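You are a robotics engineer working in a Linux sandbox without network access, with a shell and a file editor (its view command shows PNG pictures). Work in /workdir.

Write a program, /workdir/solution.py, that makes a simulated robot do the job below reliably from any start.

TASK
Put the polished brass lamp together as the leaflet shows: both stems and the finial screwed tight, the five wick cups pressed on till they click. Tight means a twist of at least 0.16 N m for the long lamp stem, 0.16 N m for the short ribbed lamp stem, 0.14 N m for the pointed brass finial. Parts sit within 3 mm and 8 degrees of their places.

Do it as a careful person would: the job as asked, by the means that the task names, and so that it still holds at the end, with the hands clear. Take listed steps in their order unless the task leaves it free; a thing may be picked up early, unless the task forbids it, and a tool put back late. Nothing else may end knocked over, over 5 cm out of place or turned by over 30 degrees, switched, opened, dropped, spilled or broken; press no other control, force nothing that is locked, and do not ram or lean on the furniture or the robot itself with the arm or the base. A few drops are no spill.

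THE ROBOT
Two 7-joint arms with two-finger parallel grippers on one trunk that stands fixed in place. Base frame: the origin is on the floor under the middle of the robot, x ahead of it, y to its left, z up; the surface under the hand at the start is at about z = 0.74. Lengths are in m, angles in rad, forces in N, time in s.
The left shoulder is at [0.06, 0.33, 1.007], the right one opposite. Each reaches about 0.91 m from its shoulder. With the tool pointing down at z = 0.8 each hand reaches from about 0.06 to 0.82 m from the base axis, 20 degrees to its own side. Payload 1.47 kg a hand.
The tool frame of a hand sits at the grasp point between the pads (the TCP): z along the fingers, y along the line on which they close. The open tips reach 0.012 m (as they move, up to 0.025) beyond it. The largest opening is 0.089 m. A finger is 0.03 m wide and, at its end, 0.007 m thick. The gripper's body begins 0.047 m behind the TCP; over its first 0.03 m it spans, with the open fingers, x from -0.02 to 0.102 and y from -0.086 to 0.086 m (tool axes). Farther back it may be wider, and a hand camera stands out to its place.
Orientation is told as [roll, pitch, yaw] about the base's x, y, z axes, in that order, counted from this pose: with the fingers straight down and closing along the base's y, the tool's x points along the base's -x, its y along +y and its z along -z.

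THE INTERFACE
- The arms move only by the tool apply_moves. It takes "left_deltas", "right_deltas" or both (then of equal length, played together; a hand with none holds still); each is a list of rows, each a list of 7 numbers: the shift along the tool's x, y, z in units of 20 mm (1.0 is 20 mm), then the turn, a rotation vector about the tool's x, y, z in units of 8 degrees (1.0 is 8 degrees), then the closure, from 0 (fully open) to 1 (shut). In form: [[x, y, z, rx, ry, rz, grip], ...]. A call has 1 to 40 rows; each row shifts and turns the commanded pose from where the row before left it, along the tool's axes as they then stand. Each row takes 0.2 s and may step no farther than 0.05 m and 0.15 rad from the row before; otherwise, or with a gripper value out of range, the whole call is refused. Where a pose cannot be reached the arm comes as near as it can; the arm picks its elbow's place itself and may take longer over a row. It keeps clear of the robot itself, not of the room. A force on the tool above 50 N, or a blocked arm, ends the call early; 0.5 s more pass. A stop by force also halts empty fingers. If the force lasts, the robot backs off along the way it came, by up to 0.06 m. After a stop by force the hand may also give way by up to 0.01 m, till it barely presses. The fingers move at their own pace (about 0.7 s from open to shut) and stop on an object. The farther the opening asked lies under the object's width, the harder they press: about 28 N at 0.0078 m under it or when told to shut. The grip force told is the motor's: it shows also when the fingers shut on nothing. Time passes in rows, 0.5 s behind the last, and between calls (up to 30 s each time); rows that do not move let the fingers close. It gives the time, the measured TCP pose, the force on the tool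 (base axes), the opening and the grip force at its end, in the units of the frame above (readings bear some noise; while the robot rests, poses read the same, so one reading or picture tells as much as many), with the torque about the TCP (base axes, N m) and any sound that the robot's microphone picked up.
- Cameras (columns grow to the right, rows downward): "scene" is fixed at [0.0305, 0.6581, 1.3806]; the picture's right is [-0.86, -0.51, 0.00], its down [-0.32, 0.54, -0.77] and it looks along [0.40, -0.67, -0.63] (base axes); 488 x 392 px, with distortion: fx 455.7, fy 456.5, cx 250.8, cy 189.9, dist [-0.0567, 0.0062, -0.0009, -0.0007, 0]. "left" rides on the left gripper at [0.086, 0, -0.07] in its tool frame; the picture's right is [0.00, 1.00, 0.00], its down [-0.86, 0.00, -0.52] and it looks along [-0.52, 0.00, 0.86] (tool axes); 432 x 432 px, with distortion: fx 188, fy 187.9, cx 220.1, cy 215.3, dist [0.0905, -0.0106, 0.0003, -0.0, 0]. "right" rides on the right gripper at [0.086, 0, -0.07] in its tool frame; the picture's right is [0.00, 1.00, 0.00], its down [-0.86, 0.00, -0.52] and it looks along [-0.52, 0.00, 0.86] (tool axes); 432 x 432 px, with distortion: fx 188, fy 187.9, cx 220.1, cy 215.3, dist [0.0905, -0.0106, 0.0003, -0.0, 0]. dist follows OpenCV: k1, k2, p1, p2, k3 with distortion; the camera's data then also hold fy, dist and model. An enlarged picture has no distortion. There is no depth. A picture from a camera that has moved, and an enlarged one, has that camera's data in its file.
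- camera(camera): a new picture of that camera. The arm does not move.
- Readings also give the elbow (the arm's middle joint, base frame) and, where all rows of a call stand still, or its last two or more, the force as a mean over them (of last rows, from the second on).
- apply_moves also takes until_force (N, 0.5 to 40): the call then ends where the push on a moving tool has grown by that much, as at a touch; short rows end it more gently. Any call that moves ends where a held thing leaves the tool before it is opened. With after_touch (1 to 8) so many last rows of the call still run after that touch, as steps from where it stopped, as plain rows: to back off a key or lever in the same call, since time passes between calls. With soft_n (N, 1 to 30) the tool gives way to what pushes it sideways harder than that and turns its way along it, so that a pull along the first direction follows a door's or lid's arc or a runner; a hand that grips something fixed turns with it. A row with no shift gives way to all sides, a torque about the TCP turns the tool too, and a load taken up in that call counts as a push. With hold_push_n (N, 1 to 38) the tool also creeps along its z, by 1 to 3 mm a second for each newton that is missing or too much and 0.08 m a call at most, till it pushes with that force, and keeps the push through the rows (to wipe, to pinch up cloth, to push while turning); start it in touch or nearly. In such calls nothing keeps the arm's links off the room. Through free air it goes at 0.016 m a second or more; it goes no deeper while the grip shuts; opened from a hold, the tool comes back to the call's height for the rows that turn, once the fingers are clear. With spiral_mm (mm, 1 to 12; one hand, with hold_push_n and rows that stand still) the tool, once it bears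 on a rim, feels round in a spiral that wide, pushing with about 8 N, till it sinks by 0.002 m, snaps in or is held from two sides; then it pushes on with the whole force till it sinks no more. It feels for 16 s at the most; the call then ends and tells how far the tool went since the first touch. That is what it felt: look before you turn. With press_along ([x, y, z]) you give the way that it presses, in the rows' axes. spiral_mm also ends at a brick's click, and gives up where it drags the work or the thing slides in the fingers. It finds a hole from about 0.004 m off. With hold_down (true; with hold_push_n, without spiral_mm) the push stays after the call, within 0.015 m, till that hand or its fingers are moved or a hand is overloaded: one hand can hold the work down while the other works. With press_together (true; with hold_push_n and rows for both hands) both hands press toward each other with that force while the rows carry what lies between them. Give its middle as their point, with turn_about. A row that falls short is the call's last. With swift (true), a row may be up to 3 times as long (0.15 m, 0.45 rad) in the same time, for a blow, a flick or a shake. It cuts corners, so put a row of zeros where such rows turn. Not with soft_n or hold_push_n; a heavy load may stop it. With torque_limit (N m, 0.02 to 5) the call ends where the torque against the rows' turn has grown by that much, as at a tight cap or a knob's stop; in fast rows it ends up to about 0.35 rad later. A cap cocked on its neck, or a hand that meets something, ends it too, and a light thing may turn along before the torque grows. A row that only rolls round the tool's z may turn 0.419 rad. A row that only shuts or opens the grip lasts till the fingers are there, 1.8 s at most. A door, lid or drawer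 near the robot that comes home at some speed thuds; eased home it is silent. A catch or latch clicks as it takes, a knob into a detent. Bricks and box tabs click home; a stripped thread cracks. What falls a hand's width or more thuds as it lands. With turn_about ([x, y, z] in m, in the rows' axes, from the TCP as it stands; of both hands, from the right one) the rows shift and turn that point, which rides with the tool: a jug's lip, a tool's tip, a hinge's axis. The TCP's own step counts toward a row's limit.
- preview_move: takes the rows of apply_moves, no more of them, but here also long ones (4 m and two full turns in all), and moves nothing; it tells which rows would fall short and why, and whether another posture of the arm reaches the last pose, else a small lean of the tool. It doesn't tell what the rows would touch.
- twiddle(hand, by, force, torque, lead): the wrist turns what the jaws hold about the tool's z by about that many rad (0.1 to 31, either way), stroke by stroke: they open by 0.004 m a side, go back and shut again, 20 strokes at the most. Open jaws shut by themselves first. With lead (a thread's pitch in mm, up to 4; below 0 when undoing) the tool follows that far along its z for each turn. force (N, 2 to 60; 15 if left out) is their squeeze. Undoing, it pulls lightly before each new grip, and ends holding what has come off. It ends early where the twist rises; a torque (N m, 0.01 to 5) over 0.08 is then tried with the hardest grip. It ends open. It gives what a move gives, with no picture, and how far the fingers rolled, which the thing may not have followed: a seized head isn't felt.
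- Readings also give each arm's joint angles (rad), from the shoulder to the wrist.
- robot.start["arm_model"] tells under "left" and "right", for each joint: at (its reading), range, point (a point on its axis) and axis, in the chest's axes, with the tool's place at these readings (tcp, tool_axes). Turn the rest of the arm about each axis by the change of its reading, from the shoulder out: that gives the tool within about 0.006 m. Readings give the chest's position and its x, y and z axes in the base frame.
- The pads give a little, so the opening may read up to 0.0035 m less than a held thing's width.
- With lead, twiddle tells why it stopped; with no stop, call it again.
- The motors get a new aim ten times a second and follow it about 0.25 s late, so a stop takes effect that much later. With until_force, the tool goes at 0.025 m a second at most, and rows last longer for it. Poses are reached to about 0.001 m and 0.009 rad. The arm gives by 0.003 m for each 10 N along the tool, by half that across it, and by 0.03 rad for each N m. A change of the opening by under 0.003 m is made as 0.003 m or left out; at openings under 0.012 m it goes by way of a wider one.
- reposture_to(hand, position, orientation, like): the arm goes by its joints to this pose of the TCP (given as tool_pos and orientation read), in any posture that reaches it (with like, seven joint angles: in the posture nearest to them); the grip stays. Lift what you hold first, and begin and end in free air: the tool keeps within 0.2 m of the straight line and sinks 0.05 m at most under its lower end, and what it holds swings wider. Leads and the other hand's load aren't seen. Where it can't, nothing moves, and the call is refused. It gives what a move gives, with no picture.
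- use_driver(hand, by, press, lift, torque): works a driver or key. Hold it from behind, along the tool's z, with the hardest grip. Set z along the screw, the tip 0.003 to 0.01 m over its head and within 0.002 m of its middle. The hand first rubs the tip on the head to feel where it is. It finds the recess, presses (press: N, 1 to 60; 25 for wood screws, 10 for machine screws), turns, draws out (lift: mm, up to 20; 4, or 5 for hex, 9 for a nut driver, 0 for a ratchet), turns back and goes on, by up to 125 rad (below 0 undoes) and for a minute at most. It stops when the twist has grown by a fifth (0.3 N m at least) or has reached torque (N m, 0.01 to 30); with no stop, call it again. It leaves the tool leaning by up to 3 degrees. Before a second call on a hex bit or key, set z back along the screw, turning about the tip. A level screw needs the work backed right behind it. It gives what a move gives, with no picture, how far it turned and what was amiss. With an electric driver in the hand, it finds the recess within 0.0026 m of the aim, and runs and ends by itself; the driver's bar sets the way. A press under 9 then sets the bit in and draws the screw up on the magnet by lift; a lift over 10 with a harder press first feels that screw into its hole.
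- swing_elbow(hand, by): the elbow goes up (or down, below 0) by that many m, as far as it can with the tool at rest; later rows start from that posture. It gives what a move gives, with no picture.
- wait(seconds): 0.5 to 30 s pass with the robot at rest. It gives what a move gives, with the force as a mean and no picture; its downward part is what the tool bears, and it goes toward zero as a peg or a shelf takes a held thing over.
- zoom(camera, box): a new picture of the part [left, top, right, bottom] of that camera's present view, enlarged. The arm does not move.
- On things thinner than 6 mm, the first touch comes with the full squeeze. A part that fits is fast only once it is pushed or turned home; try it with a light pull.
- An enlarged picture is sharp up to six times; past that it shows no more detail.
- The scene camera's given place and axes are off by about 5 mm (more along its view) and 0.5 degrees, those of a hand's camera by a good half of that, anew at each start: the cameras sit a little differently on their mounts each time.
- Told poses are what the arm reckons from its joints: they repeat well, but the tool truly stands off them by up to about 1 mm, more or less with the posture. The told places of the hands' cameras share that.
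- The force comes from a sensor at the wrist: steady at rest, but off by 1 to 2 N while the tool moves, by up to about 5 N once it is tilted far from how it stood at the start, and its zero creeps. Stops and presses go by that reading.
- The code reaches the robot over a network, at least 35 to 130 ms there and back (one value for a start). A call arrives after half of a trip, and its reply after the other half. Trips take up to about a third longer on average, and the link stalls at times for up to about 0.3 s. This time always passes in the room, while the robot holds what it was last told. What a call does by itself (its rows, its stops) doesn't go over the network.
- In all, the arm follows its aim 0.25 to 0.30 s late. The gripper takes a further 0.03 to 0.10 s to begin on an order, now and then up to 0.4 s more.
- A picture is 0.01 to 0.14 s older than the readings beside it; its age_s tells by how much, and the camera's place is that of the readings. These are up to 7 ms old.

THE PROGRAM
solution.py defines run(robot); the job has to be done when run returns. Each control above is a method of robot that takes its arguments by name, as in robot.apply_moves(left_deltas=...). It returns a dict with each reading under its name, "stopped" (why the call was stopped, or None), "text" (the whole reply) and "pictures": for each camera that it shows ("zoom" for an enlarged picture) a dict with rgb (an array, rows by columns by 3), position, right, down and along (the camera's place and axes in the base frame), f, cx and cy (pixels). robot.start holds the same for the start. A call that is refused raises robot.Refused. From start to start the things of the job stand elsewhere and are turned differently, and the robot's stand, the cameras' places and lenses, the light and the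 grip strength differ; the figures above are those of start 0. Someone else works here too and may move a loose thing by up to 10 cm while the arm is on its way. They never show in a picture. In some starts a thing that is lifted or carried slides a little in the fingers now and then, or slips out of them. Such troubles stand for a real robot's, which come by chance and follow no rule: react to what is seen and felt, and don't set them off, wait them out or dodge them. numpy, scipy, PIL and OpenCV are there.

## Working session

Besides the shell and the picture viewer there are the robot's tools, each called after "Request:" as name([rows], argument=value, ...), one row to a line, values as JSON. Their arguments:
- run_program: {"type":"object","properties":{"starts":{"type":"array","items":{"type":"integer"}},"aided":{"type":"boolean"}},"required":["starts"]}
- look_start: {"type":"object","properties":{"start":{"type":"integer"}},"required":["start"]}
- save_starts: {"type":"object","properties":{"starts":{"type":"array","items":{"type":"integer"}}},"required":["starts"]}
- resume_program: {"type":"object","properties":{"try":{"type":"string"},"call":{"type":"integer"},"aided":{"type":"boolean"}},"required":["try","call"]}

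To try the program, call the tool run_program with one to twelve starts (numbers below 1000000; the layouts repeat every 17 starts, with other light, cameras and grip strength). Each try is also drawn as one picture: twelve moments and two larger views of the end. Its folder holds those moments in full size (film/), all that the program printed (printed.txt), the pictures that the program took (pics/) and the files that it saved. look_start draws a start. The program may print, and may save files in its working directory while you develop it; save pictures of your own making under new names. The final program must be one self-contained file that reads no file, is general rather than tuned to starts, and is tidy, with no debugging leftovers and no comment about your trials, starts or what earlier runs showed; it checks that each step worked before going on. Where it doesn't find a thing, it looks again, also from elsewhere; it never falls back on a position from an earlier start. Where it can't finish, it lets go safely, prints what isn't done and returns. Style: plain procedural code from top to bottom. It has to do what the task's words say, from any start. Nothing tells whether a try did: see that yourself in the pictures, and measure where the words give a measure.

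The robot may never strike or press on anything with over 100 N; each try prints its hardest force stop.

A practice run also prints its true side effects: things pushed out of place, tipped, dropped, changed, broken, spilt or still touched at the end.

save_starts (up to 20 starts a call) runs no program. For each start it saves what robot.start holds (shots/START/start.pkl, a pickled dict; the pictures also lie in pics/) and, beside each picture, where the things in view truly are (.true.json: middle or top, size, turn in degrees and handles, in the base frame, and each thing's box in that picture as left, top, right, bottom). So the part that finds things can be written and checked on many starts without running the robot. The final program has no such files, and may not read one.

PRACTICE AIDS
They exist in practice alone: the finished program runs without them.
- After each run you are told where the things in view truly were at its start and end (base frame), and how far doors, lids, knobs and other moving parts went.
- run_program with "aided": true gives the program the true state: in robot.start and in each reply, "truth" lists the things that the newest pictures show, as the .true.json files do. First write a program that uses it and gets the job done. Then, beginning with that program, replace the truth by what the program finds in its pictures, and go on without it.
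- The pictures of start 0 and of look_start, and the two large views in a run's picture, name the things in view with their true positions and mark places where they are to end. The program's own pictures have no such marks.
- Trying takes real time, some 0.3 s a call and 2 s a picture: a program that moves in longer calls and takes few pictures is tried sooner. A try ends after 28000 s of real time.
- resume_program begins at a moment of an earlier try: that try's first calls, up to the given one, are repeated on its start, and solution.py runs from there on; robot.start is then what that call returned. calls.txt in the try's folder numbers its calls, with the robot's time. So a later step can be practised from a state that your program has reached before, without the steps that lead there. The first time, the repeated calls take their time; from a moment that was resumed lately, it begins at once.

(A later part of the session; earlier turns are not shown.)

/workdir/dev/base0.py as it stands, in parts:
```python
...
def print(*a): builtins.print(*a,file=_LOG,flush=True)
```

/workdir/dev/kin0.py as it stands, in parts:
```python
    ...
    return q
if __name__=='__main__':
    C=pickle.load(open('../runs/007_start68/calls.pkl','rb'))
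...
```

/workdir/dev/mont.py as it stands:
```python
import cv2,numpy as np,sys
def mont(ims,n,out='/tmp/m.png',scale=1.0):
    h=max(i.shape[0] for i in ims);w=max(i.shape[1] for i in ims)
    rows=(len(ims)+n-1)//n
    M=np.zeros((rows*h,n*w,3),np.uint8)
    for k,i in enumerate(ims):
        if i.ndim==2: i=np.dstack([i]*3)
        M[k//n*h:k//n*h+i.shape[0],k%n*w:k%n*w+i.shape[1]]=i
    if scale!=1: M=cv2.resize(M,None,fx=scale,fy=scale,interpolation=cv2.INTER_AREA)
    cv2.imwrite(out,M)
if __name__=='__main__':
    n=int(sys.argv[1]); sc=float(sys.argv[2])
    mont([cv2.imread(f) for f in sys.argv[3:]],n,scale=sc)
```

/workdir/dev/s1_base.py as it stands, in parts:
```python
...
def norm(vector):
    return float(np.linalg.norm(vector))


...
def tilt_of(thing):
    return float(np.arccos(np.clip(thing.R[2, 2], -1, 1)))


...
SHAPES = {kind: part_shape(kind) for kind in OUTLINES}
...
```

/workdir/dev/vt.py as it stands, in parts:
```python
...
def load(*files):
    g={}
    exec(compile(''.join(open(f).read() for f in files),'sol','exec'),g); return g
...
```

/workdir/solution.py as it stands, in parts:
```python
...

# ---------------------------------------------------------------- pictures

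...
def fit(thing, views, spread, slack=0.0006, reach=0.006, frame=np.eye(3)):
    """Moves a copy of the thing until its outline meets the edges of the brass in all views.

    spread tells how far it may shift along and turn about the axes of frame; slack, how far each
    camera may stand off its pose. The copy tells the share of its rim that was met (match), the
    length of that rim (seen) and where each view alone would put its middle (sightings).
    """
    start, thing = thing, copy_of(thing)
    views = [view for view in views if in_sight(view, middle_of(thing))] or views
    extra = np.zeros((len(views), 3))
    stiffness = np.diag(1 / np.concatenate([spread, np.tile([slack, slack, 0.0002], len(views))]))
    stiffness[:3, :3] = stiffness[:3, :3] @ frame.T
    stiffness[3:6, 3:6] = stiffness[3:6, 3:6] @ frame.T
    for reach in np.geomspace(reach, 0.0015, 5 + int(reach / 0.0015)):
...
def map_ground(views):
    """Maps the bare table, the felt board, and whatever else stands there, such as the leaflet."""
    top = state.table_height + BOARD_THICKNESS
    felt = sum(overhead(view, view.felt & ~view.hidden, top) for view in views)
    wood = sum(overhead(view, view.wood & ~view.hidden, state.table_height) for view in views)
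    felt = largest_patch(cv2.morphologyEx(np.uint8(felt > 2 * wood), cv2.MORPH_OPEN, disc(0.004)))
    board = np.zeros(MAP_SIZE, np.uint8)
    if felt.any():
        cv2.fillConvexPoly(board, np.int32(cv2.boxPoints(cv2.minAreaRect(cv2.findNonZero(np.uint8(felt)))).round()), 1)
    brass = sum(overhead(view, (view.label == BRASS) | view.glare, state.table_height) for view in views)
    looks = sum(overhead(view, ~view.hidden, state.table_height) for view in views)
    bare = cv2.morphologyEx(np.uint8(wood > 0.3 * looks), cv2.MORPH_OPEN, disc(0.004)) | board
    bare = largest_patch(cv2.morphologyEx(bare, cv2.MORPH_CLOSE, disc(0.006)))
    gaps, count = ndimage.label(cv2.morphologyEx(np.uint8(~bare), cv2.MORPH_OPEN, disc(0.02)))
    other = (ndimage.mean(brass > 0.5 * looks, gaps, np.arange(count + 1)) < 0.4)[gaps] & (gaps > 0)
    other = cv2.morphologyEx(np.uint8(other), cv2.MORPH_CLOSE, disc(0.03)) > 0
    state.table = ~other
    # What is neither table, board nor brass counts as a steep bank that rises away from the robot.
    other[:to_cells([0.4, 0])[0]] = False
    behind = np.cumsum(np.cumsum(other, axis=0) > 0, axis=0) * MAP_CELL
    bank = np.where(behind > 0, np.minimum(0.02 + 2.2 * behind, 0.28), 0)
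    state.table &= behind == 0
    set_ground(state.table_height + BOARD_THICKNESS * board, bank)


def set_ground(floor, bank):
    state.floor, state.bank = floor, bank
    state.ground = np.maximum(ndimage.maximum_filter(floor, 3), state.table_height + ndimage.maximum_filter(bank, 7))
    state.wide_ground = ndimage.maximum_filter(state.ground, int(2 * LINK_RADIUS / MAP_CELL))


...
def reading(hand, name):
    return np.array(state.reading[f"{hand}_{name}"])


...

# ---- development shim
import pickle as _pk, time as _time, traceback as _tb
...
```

```bash
cd /workdir/runs/012_start17 && ls && cut -c1-420 dev.txt
```

```text
calls.pkl
calls.txt
dev.txt
film
film.png
pics
printed.txt
solution.py
6/5 elbow right 0.04857 [0.489 -0.798 -0.689 2.213 -0.478 1.593 -1.194]
7/6 elbow -> [-0.304 -0.559 -0.188 2.246 -0.105 1.443 -1.597]
51/87 calib 43 0.2076 [0.2188 0.2181 0.4498] [-2.095 1.932 4.909 -3.157 -0.146 0.4084 3.023 -0.9225 -5.865 -1.449 -8.718 -0.8782 -0.4191]
104/128 calib 89 0.2004 [0.1478 0.2577 0.2116] [-2.244 1.614 5.317 -3.513 -0.0502 0.925 0.8435 -0.9489 -6.113 -0.8294 -4.046 1.999 -0.6342]
104/128 calib 89 0.1931 [0.1492 0.2564 0.2105] [-2.256 1.605 5.283 -3.538 -0.0365 1.04 0.6368 -0.8618 -6.072 -0.3765 -3.691 2.228 -0.6464]
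104/128 stock ((short, [0.4398 -0.0914 0.7655], 93, False, 0.8764)) missing ()
104/128 PICK left short [0.4398 -0.0914 0.7655] tilt 1.63 {side:[0 0 1], slant:1.03, flip:1, height:0.028, depth:0.01, aside:0.006, width:0.028, cost:2.492, opening:0.042}
118/134 close short [0.0845 -0.6164 0.0181] axis [-0.0007 0.0007 0.0014] match 0.8172 0.114 abs 0.05534
129/145 gripped 0.0273 touched False [0.4202 0.1241 -1.143] [0.3 1.3 1.1]
131/148 load short [1.041 1.678 1.536] axis [-0.0279 -0.0221 -0.0433] match 0.75 0.027 0.07041
131/148 load short [-0.907 0.2458 9.645] axis [-0.0492 0.007 -0.0742] match 0.6429 0.027 -0.01193
131/149 SET DOWN [0.36 -0.172 0.7516] (2.737, [0.0262 0.9782 -0])
137/153 load short [-1.334 -1.316 -2.008] axis [0.0241 0.0249 0.0372] match 0.7273 0.012 0.06537
137/153 load short [-3.431 -1.456 -0.6968] axis [0.0566 0.0366 0.0948] match 0.3333 0.0135 -0.005049
139/155 down True [0.2784 -0.3451 0.854] [-0.2 -0.5 -0.5] [0.995 0.51 0.243 2.154 -1.962 0.805 2.499]
143/158 PICK left long [0.4227 0.1145 0.7665] tilt 1.595 {side:[0 0 1], slant:1.155, flip:1, height:0.039, depth:0.012, aside:0.006, width:0.0295, cost:0.6881, opening:0.0435}
153/165 close long [0.0417 0.0294 -0.4557] axis [0.0007 -0.0018 -0.0048] match 0.8779 0.2265 abs 0.07097
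162/174 gripped 0.0293 touched False [0.4007 -1.247 -0.1065] [-0.1 -0.5 2.6]
165/177 load long [0.6259 0.0768 0.2519] axis [-0.0028 -0.0019 -0.0063] match 0.9639 0.12 -0.05679
165/177 load long [0.7294 0.0905 0.3149] axis [-0.0036 -0.002 -0.0081] match 0.9753 0.1185 -0.0639
165/178 SET DOWN [0.6 0.164 0.7396] (-2.748, [-0.0016 1.148 0])
177/183 load long [-1.616 -0.2442 -0.2754] axis [0.0033 0.0062 0.0075] match 1 0.123 0.03805
177/183 load long [-1.679 -0.2598 -0.24] axis [0.0038 0.0065 0.0087] match 1 0.123 0.04605
180/185 down True [0.7256 0.1138 -0.2288] [-0.9 -0.2 -0.1] [0.452 0.55 0.134 2.21 -2.004 1.019 2.731]
189/191 elbow left 0.07429 [0.649 -0.915 -0.75 2.208 -0.569 1.667 0.07]
190/192 elbow -> [-0.054 -0.604 -0.367 2.25 -0.206 1.464 -0.337]
190/192 PICK right cup [0.4917 -0.1201 0.7644] tilt 0.0004566 {side:[1 0 0], slant:0, flip:1, height:0.012, depth:0, aside:0, width:0.035, cost:0, opening:0.049}
198/198 close cup [0.4881 -0.1646 -0.0055] axis [-0.0003 -0 -0] match 0.8434 0.105 abs 0.02516
203/204 gripped 0.0351 touched False [-0.1679 0.1453 -0.1776] [0.2 0.1 0.7]
206/207 load cup [0.4725 -0.5234 -0.1082] axis [0.014 -0.0083 0.0002] match 0.9545 0.063 0.04184
206/207 load cup [0.3263 -0.3207 -0.4217] axis [0.0782 -0.0296 0.0038] match 0.902 0.069 0.01929
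206/208 SET DOWN [0.264 -0.076 0.7516] (-7.675e-05, [0.0087 0.0176 -0])
210/212 load cup [0.0827 -0.079 -0.4481] axis [-0.0197 0.0015 -0.0002] match 1 0.078 0.02611
210/212 load cup [0.24 -0.0522 -0.6001] axis [-0.0207 -0.0001 -0.0001] match 0.9623 0.0765 -0.002022
213/214 down True [-0.2153 0.1423 -0.17] [-0.1 -0.3 1.3] [0.536 -0.098 0.375 2.756 0.068 0.48 -2.292]
216/217 PICK right cup [0.4767 -0.3336 0.7528] tilt 1.143 {side:[0 0 1], slant:1.143, flip:-1, height:0.02, depth:0.012, aside:0, width:0.035, cost:0, opening:0.049}
224/224 close cup [0.1339 1.568 0.4107] axis [0.0134 -0.0186 -0.0441] match 0.9865 0.1095 abs 0.005934
229/229 gripped 0.0357 touched False [-0.1376 0.2887 0.0881] [-0.3 -0.4 0.8]
232/232 load cup [-0.722 -0.5482 -0.4905] axis [-0.001 -0.0194 0.0028] match 0.9565 0.066 0.04803
232/232 load cup [-3.31 -0.5371 1.585] axis [-0.0406 -0.0307 0.1058] match 0.9565 0.066 0.01719
232/233 SET DOWN [0.432 -0.292 0.7516] (-1.52, [-0.0362 -0.005 0])
235/237 load cup [-1.244 0.0453 0.5563] axis [0.0104 -0.0032 -0.0222] match 0.7609 0.0525 -0.02002
235/237 load cup [-8.326 0.2637 5.674] axis [-0.0718 0.0065 0.2288] match 0.6458 0.0465 -0.04454
238/239 down True [-0.023 0.4496 -2.108] [-0.2 0 0.8] [0.026 0.054 0.059 2.632 0.03 0.419 -1.564]
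241/242 PICK right cup [0.432 -0.2916 0.7648] tilt 1.14 {side:[0 0 1], slant:1.14, flip:-1, height:0.02, depth:0.012, aside:0, width:0.035, cost:0, opening:0.049}
246/248 close cup [1.231 1.93 0.3245] axis [0.0258 -0.0238 -0.0578] match 0.8472 0.0915 abs 0.02888
252/255 gripped 0.0357 touched False [-0.1368 0.2565 0.1455] [0.1 -0.1 0.5]
255/258 load cup [-2.688 -0.6799 0.5371] axis [0.0127 0.0545 -0.0233] match 0.75 0.0495 -0.06017
255/258 load cup [-12.9 -0.7468 6.087] axis [-0.0913 0.0429 0.4556] match 0.5833 0.042 -0.07738
255/259 SET DOWN [0.432 -0.292 0.7516] (-1.591, [-0.0591 0.0317 0])
258/263 load cup [0.0632 -0.1208 0.1309] axis [-0 -0.0518 -0.003] match 0.7609 0.0525 -0.0007414
258/263 load cup [-5.288 -0.1568 4.478] axis [-0.0631 -0.0409 0.1563] match 0.6667 0.042 0.01145
260/265 down True [0.3296 -0.3128 -2.293] [0.1 0.2 0.1] [0.024 0.042 0.059 2.655 0.066 0.379 -1.583]
264/268 PICK right cup [0.4324 -0.2923 0.7646] tilt 1.138 {side:[0 0 1], slant:1.138, flip:-1, height:0.02, depth:0.012, aside:0, width:0.035, cost:0, opening:0.049}
269/274 close cup [1.123 2.676 0.3335] axis [0.0292 -0.0256 -0.0621] match 0.863 0.0945 abs 0.02866
280/287 gripped 0.0357 touched False [0.1217 -0.1771 0.3977] [-0.3 0.3 0.5]
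283/290 load cup [-2.522 -0.4777 0.784] axis [0.0152 -0.0462 -0.0298] match 0.7561 0.0465 -0.05234
283/290 load cup [-12.61 -0.7087 6.355] axis [-0.0896 0.0306 0.4254] match 0.6591 0.0435 -0.09573
283/291 SET DOWN [0.432 -0.292 0.7516] (-1.512, [-0.0148 0.0279 0])
286/295 load cup [-0.4865 -0.012 0.2892] axis [-0.0067 -0.001 0.0139] match 0.7955 0.0525 -0.09839
286/295 load cup [-9.167 -0.228 5.685] axis [-0.1029 0.0616 0.377] match 0.7 0.0525 -0.06801
288/297 down True [-0.6128 -0.458 -3.041] [0.1 0.2 0.1] [0.03 0.063 0.056 2.613 0.019 0.449 -1.564]
291/300 PICK right cup [0.4314 -0.2925 0.7639] tilt 1.138 {side:[0 0 1], slant:1.138, flip:-1, height:0.02, depth:0.012, aside:0, width:0.035, cost:0, opening:0.049}
297/306 close cup [1.159 1.903 0.3865] axis [0.0471 -0.0276 -0.0697] match 0.8472 0.0915 abs 0.02712
306/316 gripped 0.036 touched False [0.2118 -0.5058 -0.3375] [0 0.1 0.4]
309/319 load cup [-2.841 0.024 0.1779] axis [0.011 -0.0752 -0.0165] match 0.7872 0.0555 -0.03361
309/319 load cup [-11.16 0.1965 5.624] axis [-0.0844 0.0111 0.3104] match 0.6444 0.0435 -0.06055
309/320 SET DOWN [0.432 -0.292 0.7516] (-1.501, [0.0461 0.0162 -0])
312/324 load cup [0.0246 -0.4476 0.6199] axis [-0.0032 0.017 0.0039] match 0.8333 0.06 -0.08519
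312/324 load cup [-5.693 -0.3001 5.045] axis [-0.0745 0.0716 0.2025] match 0.7292 0.0525 -0.05553
314/326 down True [-0.5039 -0.7084 -3.659] [0.1 0.1 0.3] [0.035 0.094 0.051 2.55 0.014 0.548 -1.546]
317/329 PICK right cup [0.4314 -0.2927 0.7633] tilt 1.138 {side:[0 0 1], slant:1.138, flip:-1, height:0.02, depth:0.012, aside:0, width:0.035, cost:0, opening:0.049}
322/335 close cup [0.2665 2.417 0.5143] axis [0.0272 -0.0245 -0.0591] match 0.8676 0.0885 abs 0.02054
331/345 gripped 0.0357 touched False [0.243 0.4562 -0.6289] [-0.4 0 0.5]
334/348 load cup [-2.485 -0.7802 -0.054] axis [0.0045 0.0538 -0.0058] match 0.75 0.0495 -0.06228
334/348 load cup [-11.35 -1.212 5.415] axis [-0.0899 0.0586 0.3584] match 0.6596 0.0465 -0.08167
334/349 SET DOWN [0.432 -0.292 0.7516] (-1.615, [-0.0314 0.012 0])
337/353 load cup [0.2772 0.3281 0.0567] axis [0.0023 -0.0567 -0.0084] match 0.8 0.054 0.01717
337/353 load cup [-8.109 0.5107 5.322] axis [-0.0942 -0.0556 0.3391] match 0.6383 0.045 -0.05958
339/355 down True [-0.0753 0.0356 -3.133] [-0.2 0.3 -0.2] [0.03 0.054 0.056 2.63 0.04 0.421 -1.541]
342/358 PICK right cup [0.432 -0.2919 0.7638] tilt 1.14 {side:[0 0 1], slant:1.14, flip:-1, height:0.02, depth:0.012, aside:0, width:0.035, cost:0, opening:0.049}
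348/364 close cup [0.2451 2.003 0.4089] axis [0.0063 -0.0229 -0.0539] match 0.8507 0.0855 abs 0.02176
357/375 gripped 0.0357 touched False [-0.0229 0.7227 0.1059] [-0.2 0.2 0.4]
360/378 load cup [-2.359 -0.7876 0.0308] axis [0.0071 0.0545 -0.012] match 0.7619 0.048 -0.04818
360/378 load cup [-10.2 -0.9286 5.425] axis [-0.0785 0.0599 0.2734] match 0.7143 0.045 -0.04874
360/379 SET DOWN [0.432 -0.292 0.7516] (-1.625, [-0.0035 0.0108 0])
363/383 load cup [-0.2124 0.0665 0.1758] axis [-0.0016 -0.0404 0.0003] match 0.7111 0.048 -0.01399
363/383 load cup [-8.738 0.3625 5.108] axis [-0.0961 -0.0551 0.3754] match 0.6809 0.048 -0.06944
365/385 down True [0.1791 -0.0136 -3.106] [0.1 0.1 0] [0.019 0.068 0.068 2.604 0.01 0.464 -1.487]
368/388 PICK right cup [0.4322 -0.292 0.7638] tilt 1.14 {side:[0 0 1], slant:1.14, flip:-1, height:0.02, depth:0.012, aside:0, width:0.035, cost:0, opening:0.049}
373/393 close cup [0.0927 2.341 0.3905] axis [-0.0092 -0.0246 -0.0584] match 0.8529 0.087 abs 0.02494
382/403 gripped 0.0357 touched False [-0.2039 -0.1289 0.1481] [0 0.2 0.5]
385/406 load cup [-2.757 -0.1943 0.1672] axis [0.012 -0.0476 -0.0225] match 0.75 0.0495 -0.00849
385/406 load cup [-12.19 -0.8696 5.709] axis [-0.0901 0.0608 0.3817] match 0.6667 0.045 -0.08548
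385/407 SET DOWN [0.432 -0.292 0.7516] (-1.485, [-0.0619 0.0234 0])
387/411 load cup [0.2867 -0.7327 0.1962] axis [-0.0025 0.0227 0.0031] match 0.8095 0.051 -0.03644
387/411 load cup [-8.526 -0.325 5.466] axis [-0.1033 0.0396 0.3908] match 0.6739 0.0465 -0.0749
390/413 down True [0.1292 -0.1175 -3.149] [0.1 0.4 0.1] [0.033 0.047 0.052 2.651 0.052 0.384 -1.592]
393/416 PICK right cup [0.4321 -0.2921 0.7638] tilt 1.141 {side:[0 0 1], slant:1.141, flip:-1, height:0.02, depth:0.012, aside:0, width:0.035, cost:0, opening:0.049}
398/422 close cup [1.18 2.016 0.4139] axis [0.0382 -0.0249 -0.0616] match 0.8571 0.09 abs 0.02474
408/432 gripped 0.0357 touched False [-0.1293 -0.509 0.1097] [0.3 0.3 0.3]
410/435 load cup [-1.265 -0.7564 4.939] axis [0.0985 0.0049 -0.1678] match 0.9831 0.087 -0.07783
410/435 load cup [-2.015 -0.768 5.739] axis [0.0992 0.006 -0.1688] match 0.9483 0.0825 0.02167
410/436 SET DOWN [0.432 -0.292 0.7516] (-1.982, [0.0262 0.1976 -0])
414/440 load cup [-0.4417 0.1337 0.6493] axis [-0.0091 -0.0111 0.0128] match 0.9333 0.084 -0.133
414/440 load cup [-2.382 0.0844 2.757] axis [-0.0244 -0.0099 0.0351] match 0.9365 0.0885 -0.001677
416/442 down True [-0.385 -0.4344 -1.271] [-0.1 0.4 0.1] [0.035 0.035 0.002 2.642 0.422 0.442 -1.515]
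419/445 PICK right cup [0.4316 -0.2924 0.7656] tilt 1.142 {side:[0 0 1], slant:1.142, flip:-1, height:0.02, depth:0.012, aside:0, width:0.035, cost:0, opening:0.049}
425/451 close cup [0.9329 -0.2102 0.2975] axis [0.0179 -0.0276 -0.0446] match 0.9014 0.096 abs 0.02904
434/460 gripped 0.0357 touched False [-0.7388 0.6357 0.159] [-0.1 0.5 0.4]
436/463 load cup [-2.188 -0.4939 0.763] axis [0.0167 -0.045 -0.0323] match 0.7556 0.051 -0.0454
436/463 load cup [-12.27 0.2194 3.784] axis [-0.0718 -0.0473 0.6146] match 0.5652 0.039 -0.04032
436/464 SET DOWN [0.432 -0.292 0.7516] (-1.898, [-0.0333 0.0375 0])
439/468 load cup [0.072 -0.1597 0.1623] axis [-0.0042 0.0176 0.007] match 0.7778 0.0525 -0.06527
439/468 load cup [-6.059 -0.1287 5.16] axis [-0.0747 0.0219 0.1935] match 0.6458 0.0465 -0.00396
441/470 down True [-0.2753 0.0171 -1.707] [-0.7 0 1.3] [0 0.042 0.084 2.642 0.021 0.414 -1.162]
444/473 PICK right cup [0.4317 -0.292 0.7652] tilt 1.139 {side:[0 0 1], slant:0.5394, flip:1, height:0.02, depth:0.01, aside:0.003, width:0.035, cost:0.68, opening:0.049}
453/479 close cup [0.1407 -1.954 0.2415] axis [0.1486 -0.0394 0.0146] match 1 0.12 abs 0.01577
465/492 gripped 0.0365 touched False [0.0764 0.2849 -0.6935] [0 0.7 0.7]
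467/494 RETRY the cup slipped out of the fingers
478/515 stock ((cup, [0.3819 -0.3549 0.7542], 177, False, 0.9733)) missing ()
478/515 RETRY the right hand found no way out
478/515 RETRY the right hand found no way out
478/515 RETRY the right hand found no way out
478/515 RETRY the right hand found no way out
478/515 RETRY the right hand found no way out
478/515 RETRY the right hand found no way out
478/515 RETRY the right hand found no way out
478/515 RETRY the right hand found no way out
478/515 Traceback (most recent call last):
  File "solution.py", line 1740, in run
    try: _run(_Spy(robot))
         ~~~~^^^^^^^^^^^^^
  File "solution.py", line 1708, in run
    park(hand)
    ~~~~^^^^^^
  File "solution.py", line 879, in park
    raise Retry(f"the {hand} hand found no way out")
<run_path>.Retry: the right hand found no way out

478/515 END real 583 s cpu 62 s
```

View /workdir/runs/012_start17/film.png

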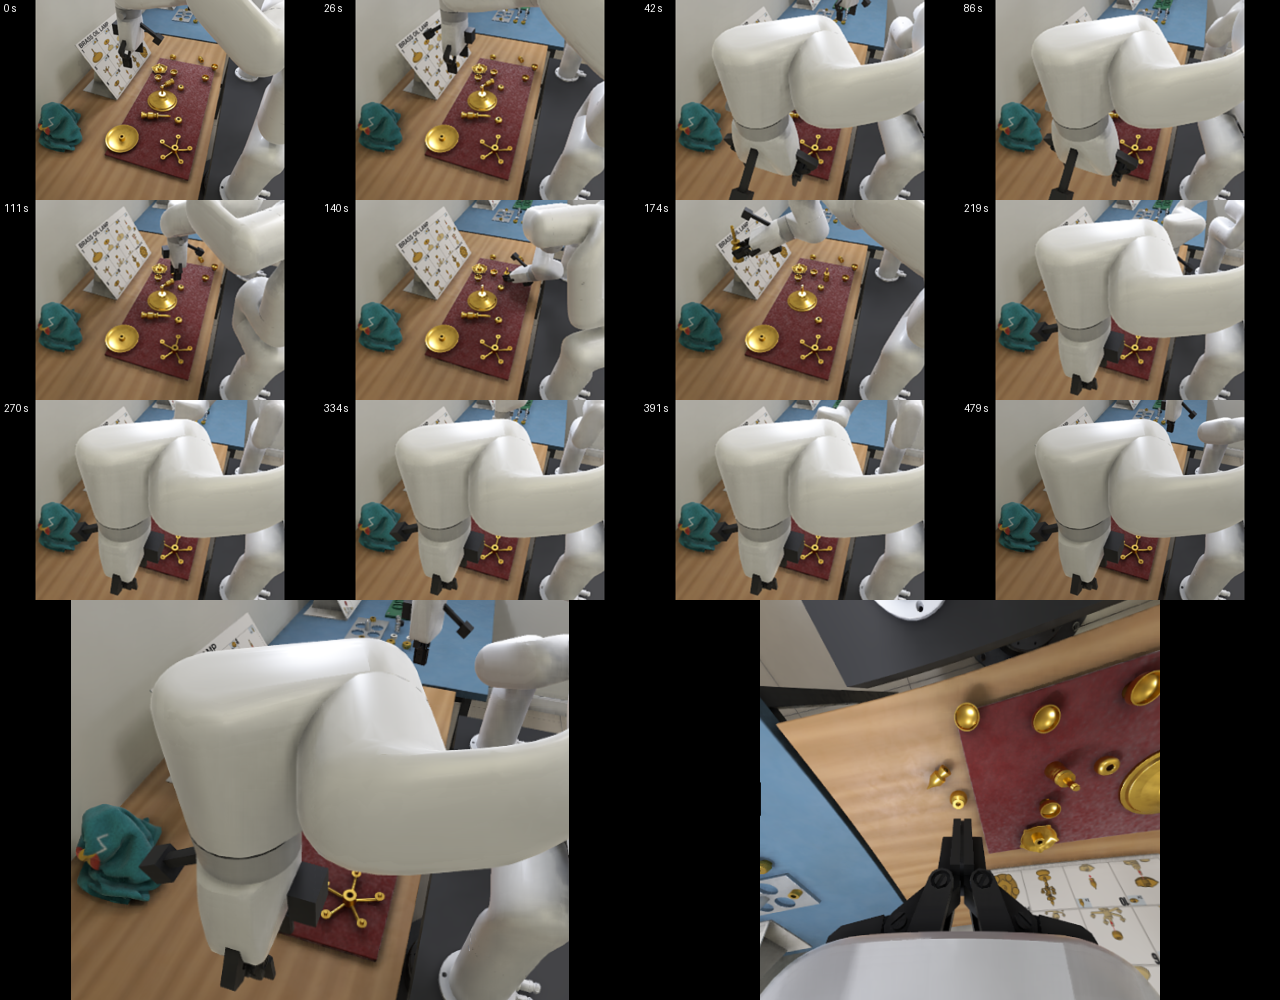

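```bash
cd /workdir/dev && cat > replay.py <<'EOF'
"""Replays a run's logged calls against its own solution.py up to call N; returns the program's globals."""
import pickle,sys,os
import numpy as np,cv2
class Halt(BaseException): pass
def calls(run):
    with open(f'/workdir/runs/{run}/calls.pkl','rb') as f:
        while True:
            try: yield pickle.load(f)
            except EOFError: return
def unpack(q):
    if q.get('pictures'):
        q=dict(q); q['pictures']={k:({**p,'rgb':cv2.imdecode(p['rgb'],1)} if p['rgb'].ndim<3 else p) for k,p in q['pictures'].items()}
    return q
class Replay:
    class Refused(Exception): pass
    def __init__(s,run,upto): s.it=calls(run); s.start=next(s.it)[2]; s.n=0; s.upto=upto
    def __getattr__(s,name):
        def f(**kw):
            if s.n>=s.upto: raise Halt()
            s.n+=1
            try: nm,k,q=next(s.it)
            except StopIteration: raise Halt()
            assert nm==name,(s.n,nm,name)
            return unpack(q)
        return f
def replay(run,upto):
    src=open(f'/workdir/runs/{run}/solution.py').read().split('# ---- development shim')[0]
    g={'note':lambda *a:None}; exec(compile(src,'sol','exec'),g)
    try: g['run'](Replay(run,upto))
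    except Halt: pass
    except g['Retry'] as e: print('Retry',e)
    return g
def snapshot(state):
    from types import SimpleNamespace as R
    d={k:v for k,v in vars(state).items() if k not in('robot','shapes','ground','wide_ground')}
    strip=lambda t: t and R(**{**vars(t),'sightings':[],'shape':None if t.shape is state.shapes[t.kind] else t.shape})
    d['loose']=[strip(t) for t in state.loose]; d['mounted']=[strip(t) for t in state.mounted]; d['lamp']=strip(state.lamp)
    d['held']={h:strip(t) for h,t in state.held.items()}
    d['reading']={k:v for k,v in state.reading.items() if k!='pictures'}
    d['floor']=state.floor.astype(np.float32); d['bank']=state.bank.astype(np.float32)
    return d
def restore(g,d):
    import copy
    state=g['state']; vars(state).update(copy.deepcopy(d)); state.shapes=g['SHAPES']
    for t in state.loose+state.mounted+[state.lamp]+list(state.held.values()):
        if t and t.shape is None: t.shape=g['SHAPES'][t.kind]
    g['set_ground'](state.floor.astype(float),state.bank.astype(float))
if __name__=='__main__':
    for n in sys.argv[2:]:
        g=replay(sys.argv[1],int(n)); pickle.dump(snapshot(g['state']),open(f'/tmp/snap_{n}.pkl','wb'))
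EOF
time python3 replay.py 012_start17 128 217 600 | tail -3; ls -la /tmp/snap_*; cd ../runs/012_start17; ls pics | sed -n '95,112p' | tr '\n' ' '; du -sh .
```

```text
-rw-r--r-- 1 agent agent 3160599 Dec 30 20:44 /tmp/snap_128.pkl
092_zoom.json 092_zoom.png 093_zoom.json 093_zoom.png 094_zoom.json 094_zoom.png 095_zoom.json 095_zoom.png 102_zoom.json 102_zoom.png 103_zoom.json 103_zoom.png 104_zoom.json 104_zoom.png 105_zoom.json 105_zoom.png 106_zoom.json 106_zoom.png 53M	.Traceback (most recent call last):
  File "/workdir/dev/replay.py", line 50, in <module>
    g=replay(sys.argv[1],int(n)); pickle.dump(snapshot(g['state']),open(f'/tmp/snap_{n}.pkl','wb'))
  File "/workdir/dev/replay.py", line 29, in replay
    try: g['run'](Replay(run,upto))
         ~~~~~~~~^^^^^^^^^^^^^^^^^^
  File "sol", line 1701, in run
  File "sol", line 1640, in persist
  File "sol", line 1667, in lay_out
  File "sol", line 1667, in <genexpr>
  File "sol", line 1367, in shift
  File "sol", line 1326, in set_down
  File "sol", line 1334, in let_go
  File "sol", line 794, in glide
  File "sol", line 784, in drive
  File "sol", line 758, in call
  File "/workdir/dev/replay.py", line 23, in f
    assert nm==name,(s.n,nm,name)
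           ^^^^^^^^
AssertionError: (160, 'preview_move', 'apply_moves')

real	1m33.785s
user	1m35.859s
sys	0m1.336s
```

```bash
cd /workdir/dev && cat > dev_tail.py <<'EOF'


# ---- development shim
import pickle as _pk, time as _time, traceback as _tb, gzip as _gz
np.set_printoptions(precision=3, suppress=True, linewidth=250)
_LOG = open('dev.txt', 'w')
_NAMES = {'wide drip dish':'dish','brass bead':'bead','five-armed lamp ring':'ring','five-lipped oil bowl':'bowl','long lamp stem':'long','short ribbed lamp stem':'short','small wick cup':'cup','pointed brass finial':'finial','brass lamp foot':'foot'}
def _fmt(a):
    if isinstance(a, (float, np.floating)): return '%.3g' % round(a, 3) if abs(a) < 100 else '%.0f' % a
    if isinstance(a, np.ndarray): return '[' + ' '.join(_fmt(float(x)) for x in a.ravel()) + ']'
    if isinstance(a, (list, tuple)): return '(' + ', '.join(map(_fmt, a)) + ')'
    if isinstance(a, dict): return '{' + ', '.join('%s:%s' % (k, _fmt(v)) for k, v in a.items()) + '}'
    return str(a)
def mm(a): return np.round(np.asarray(a) * 1e3, 1)
def note(*a):
    print('%d/%d' % (getattr(state, 'reading', {}).get('clock', 0), _N[0]), *map(_fmt, a), file=_LOG, flush=True)
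_N, _T = [0], [[]]
def err(thing):
    ts = [t for t in _T[0] if _NAMES.get(t['name']) == thing.kind]
    if not ts: return ''
    m = thing.p + thing.R @ SHAPES[thing.kind].middle
    t = min(ts, key=lambda t: norm(m - t['centre']))
    return 'ERR%s t%d/%d' % (_fmt(mm(m - t['centre'])), round(np.degrees(tilt_of(thing))), t.get('tilt', -1))
def snap(tag):
    d = {k: v for k, v in vars(state).items() if k not in ('robot', 'shapes', 'ground', 'wide_ground')}
    strip = lambda t: t and Record(**{**vars(t), 'sightings': [], 'shape': None if t.shape is state.shapes[t.kind] else t.shape})
    d['loose'] = [strip(t) for t in state.loose]; d['mounted'] = [strip(t) for t in state.mounted]; d['lamp'] = strip(state.lamp)
    d['held'] = {h: strip(t) for h, t in state.held.items()}
    d['reading'] = {k: v for k, v in state.reading.items() if k != 'pictures'}
    d['floor'] = state.floor.astype(np.float32); d['bank'] = state.bank.astype(np.float32)
    _pk.dump(d, _gz.open('snap_%04d_%s.gz' % (_N[0], tag), 'wb', 1))
def _snapping(name):
    inner = globals()[name]
    def outer(*a, **k):
        snap(name); return inner(*a, **k)
    globals()[name] = outer
for _name in ('lay_out', 'mount', 'search'): _snapping(_name)
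class _Spy:
    def __init__(s, robot): s._r = robot; s.start = robot.start; s.Refused = robot.Refused; s._f = open('calls.pkl', 'wb'); _pk.dump(('start', {}, dict(robot.start)), s._f)
    def __getattr__(s, name):
        def f(**kw):
            _N[0] += 1
            try: r = getattr(s._r, name)(**kw)
            except s.Refused as e:
                _N[0] -= 1; note('REFUSED', name, str(e)[:200]); raise
            q = dict(r)
            if q.get('truth'): _T[0] = q['truth']
            if q.get('pictures'): q['pictures'] = {k: {**p, 'rgb': None} for k, p in q['pictures'].items()}
            _pk.dump((name, kw, q), s._f); s._f.flush()
            snd = [v for k, v in r.items() if 'sound' in k or 'microphone' in k or 'hear' in k]
            if snd and snd[0]: note('SOUND', snd)
            return r
        return f
_run = run
def run(robot):
    t0 = _time.time()
    try: _run(_Spy(robot))
    except Exception: note(_tb.format_exc()); raise
    finally: note('END real %.0f s cpu %.0f s' % (_time.time() - t0, _time.process_time()))
EOF
python3 - <<'EOF'
import sys; sys.path.insert(0,'/workdir/dev')
from replay import *
keys=set()
for i,(n,k,q) in enumerate(calls('012_start17')):
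    new=set(q)-keys; keys|=set(q)
    if new and i: print(i,n,{k:str(q[k])[:100] for k in new})
    if i in(493,494): print(i,n,q['text'][:300])
EOF
df -h /workdir | tail -1; cd ../runs/012_start17; python3 /workdir/dev/mont.py 4 0.7 pics/*_zoom.png >/dev/null 2>&1; ls pics | grep png | tail -45 | head -14 | tr '\n' ' '; grep -n zoom calls.txt | sed -n '97,102p'
```

```text
1 apply_moves {"left joints allow a turn about the tool's z of": '[0.349, -5.585]'}
2 apply_moves {'left_mean force': '[0.21, 0.2, -0.15]', 'right_mean force': '[0.03, -0.03, 0.03]', "right joints allow a turn about the tool's z of": '[6.283, -1.571]'}
3 preview_move {'every row is in reach': ''}
11 zoom {'3.28 times; it has an f, cx and cy of its own': ''}
12 zoom {'3.07 times; it has an f, cx and cy of its own': ''}
14 zoom {'3.08 times; it has an f, cx and cy of its own': ''}
15 zoom {'3.04 times; it has an f, cx and cy of its own': ''}
134 zoom {'2.88 times; it has an f, cx and cy of its own': ''}
148 zoom {'3.79 times; it has an f, cx and cy of its own': ''}
153 zoom {'4.03 times; it has an f, cx and cy of its own': ''}
155 apply_moves {'stopped in row 1 (left hand)': "the force on the tool changed by as much as was asked; the commanded pose now lies on the row's line"}
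165 zoom {'2.06 times; it has an f, cx and cy of its own': ''}
177 zoom {'1.93 times; it has an f, cx and cy of its own': ''}
183 zoom {'1.92 times; it has an f, cx and cy of its own': ''}
198 zoom {'3.64 times; it has an f, cx and cy of its own': ''}
207 zoom {'4.50 times; it has an f, cx and cy of its own': ''}
212 zoom {'4.48 times; it has an f, cx and cy of its own': ''}
214 apply_moves {'stopped in row 1 (right hand)': "the force on the tool changed by as much as was asked; the commanded pose now lies on the row's line"}
224 zoom {'3.54 times; it has an f, cx and cy of its own': ''}
232 zoom {'4.32 times; it has an f, cx and cy of its own': ''}
237 zoom {'4.30 times; it has an f, cx and cy of its own': ''}
248 zoom {'3.52 times; it has an f, cx and cy of its own': ''}
258 zoom {'4.33 times; it has an f, cx and cy of its own': ''}
263 zoom {'4.38 times; it has an f, cx and cy of its own': ''}
290 zoom {'4.31 times; it has an f, cx and cy of its own': ''}
295 zoom {'4.39 times; it has an f, cx and cy of its own': ''}
306 zoom {'3.53 times; it has an f, cx and cy of its own': ''}
319 zoom {'4.34 times; it has an f, cx and cy of its own': ''}
324 zoom {'4.36 times; it has an f, cx and cy of its own': ''}
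348 zoom {'4.37 times; it has an f, cx and cy of its own': ''}
364 zoom {'3.51 times; it has an f, cx and cy of its own': ''}
383 zoom {'4.35 times; it has an f, cx and cy of its own': ''}
422 zoom {'3.50 times; it has an f, cx and cy of its own': ''}
440 zoom {'4.40 times; it has an f, cx and cy of its own': ''}
479 zoom {'3.60 times; it has an f, cx and cy of its own': ''}
493 apply_moves clock: 466.4
left_tool_pos: [0.3288, 0.4988, 1.0697]
left_orientation: [-0.002, 0.003, -3.138]
left_wrist_force: [-0.2, -0.9, 0.2]
left_ft_torque: [0.13, -0.03, 0.01]
left_grip_width: 0.0415
left_grip_force: 0.2
left_joint angles: [-0.054, -0.604, -0.368, 2.248, -0.208, 1.464, -0.337]
left_elbow: [-
494 apply_moves {'stopped in row 4 (right hand)': 'the held thing left the tool; the commanded pose is now the measured one'}
494 apply_moves clock: 467.6
left_tool_pos: [0.3288, 0.4988, 1.0697]
left_orientation: [-0.002, 0.003, -3.138]
left_wrist_force: [-0.4, -0.7, 0.5]
left_ft_torque: [0.09, -0.05, 0.03]
left_grip_width: 0.0415
left_grip_force: 0.1
left_joint angles: [-0.054, -0.604, -0.368, 2.248, -0.208, 1.464, -0.337]
left_elbow: [-
/dev/vda        252G  2.1G   80G   3% /
198_zoom.png 205_zoom.png 222_zoom.png 232_zoom.png 237_zoom.png 250_zoom.png 259_zoom.png 264_zoom.png 276_zoom.png 286_zoom.png 292_zoom.png 303_zoom.png 320_zoom.png 326_zoom.png 364:364 348.0 s zoom
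378:378 360.6 s zoom
383:383 363.4 s zoom
393:393 373.3 s zoom
406:406 385.1 s zoom
411:411 387.9 s zoom
```

```bash
cd /workdir/dev && sed -i "s/{\*\*p, 'rgb': None}/{**p, 'rgb': cv2.imencode('.png', p['rgb'])[1]}/" dev_tail.py && cat > pic.py <<'EOF'
import sys
from replay import *
run=sys.argv[1]; want=[int(a) for a in sys.argv[2:]]; ims=[]
for i,(n,k,q) in enumerate(calls(run)):
    if i in want and q.get('pictures'):
        for p in unpack(q)['pictures'].values():
            im=cv2.resize(np.ascontiguousarray(p['rgb'][...,::-1]),(330,330),interpolation=cv2.INTER_AREA); cv2.putText(im,str(i),(3,15),0,0.5,(255,255,255),1); ims.append(im)
    if i>=max(want): break
nc=min(4,len(ims)); ims+=[np.zeros_like(ims[0])]*(-len(ims)%nc)
cv2.imwrite('/tmp/m.png',np.vstack([np.hstack(ims[i:i+nc]) for i in range(0,len(ims),nc)]))
EOF
python3 pic.py 012_start17 134 148 153 177 207 258 435 479
```

```text
(no output)
```

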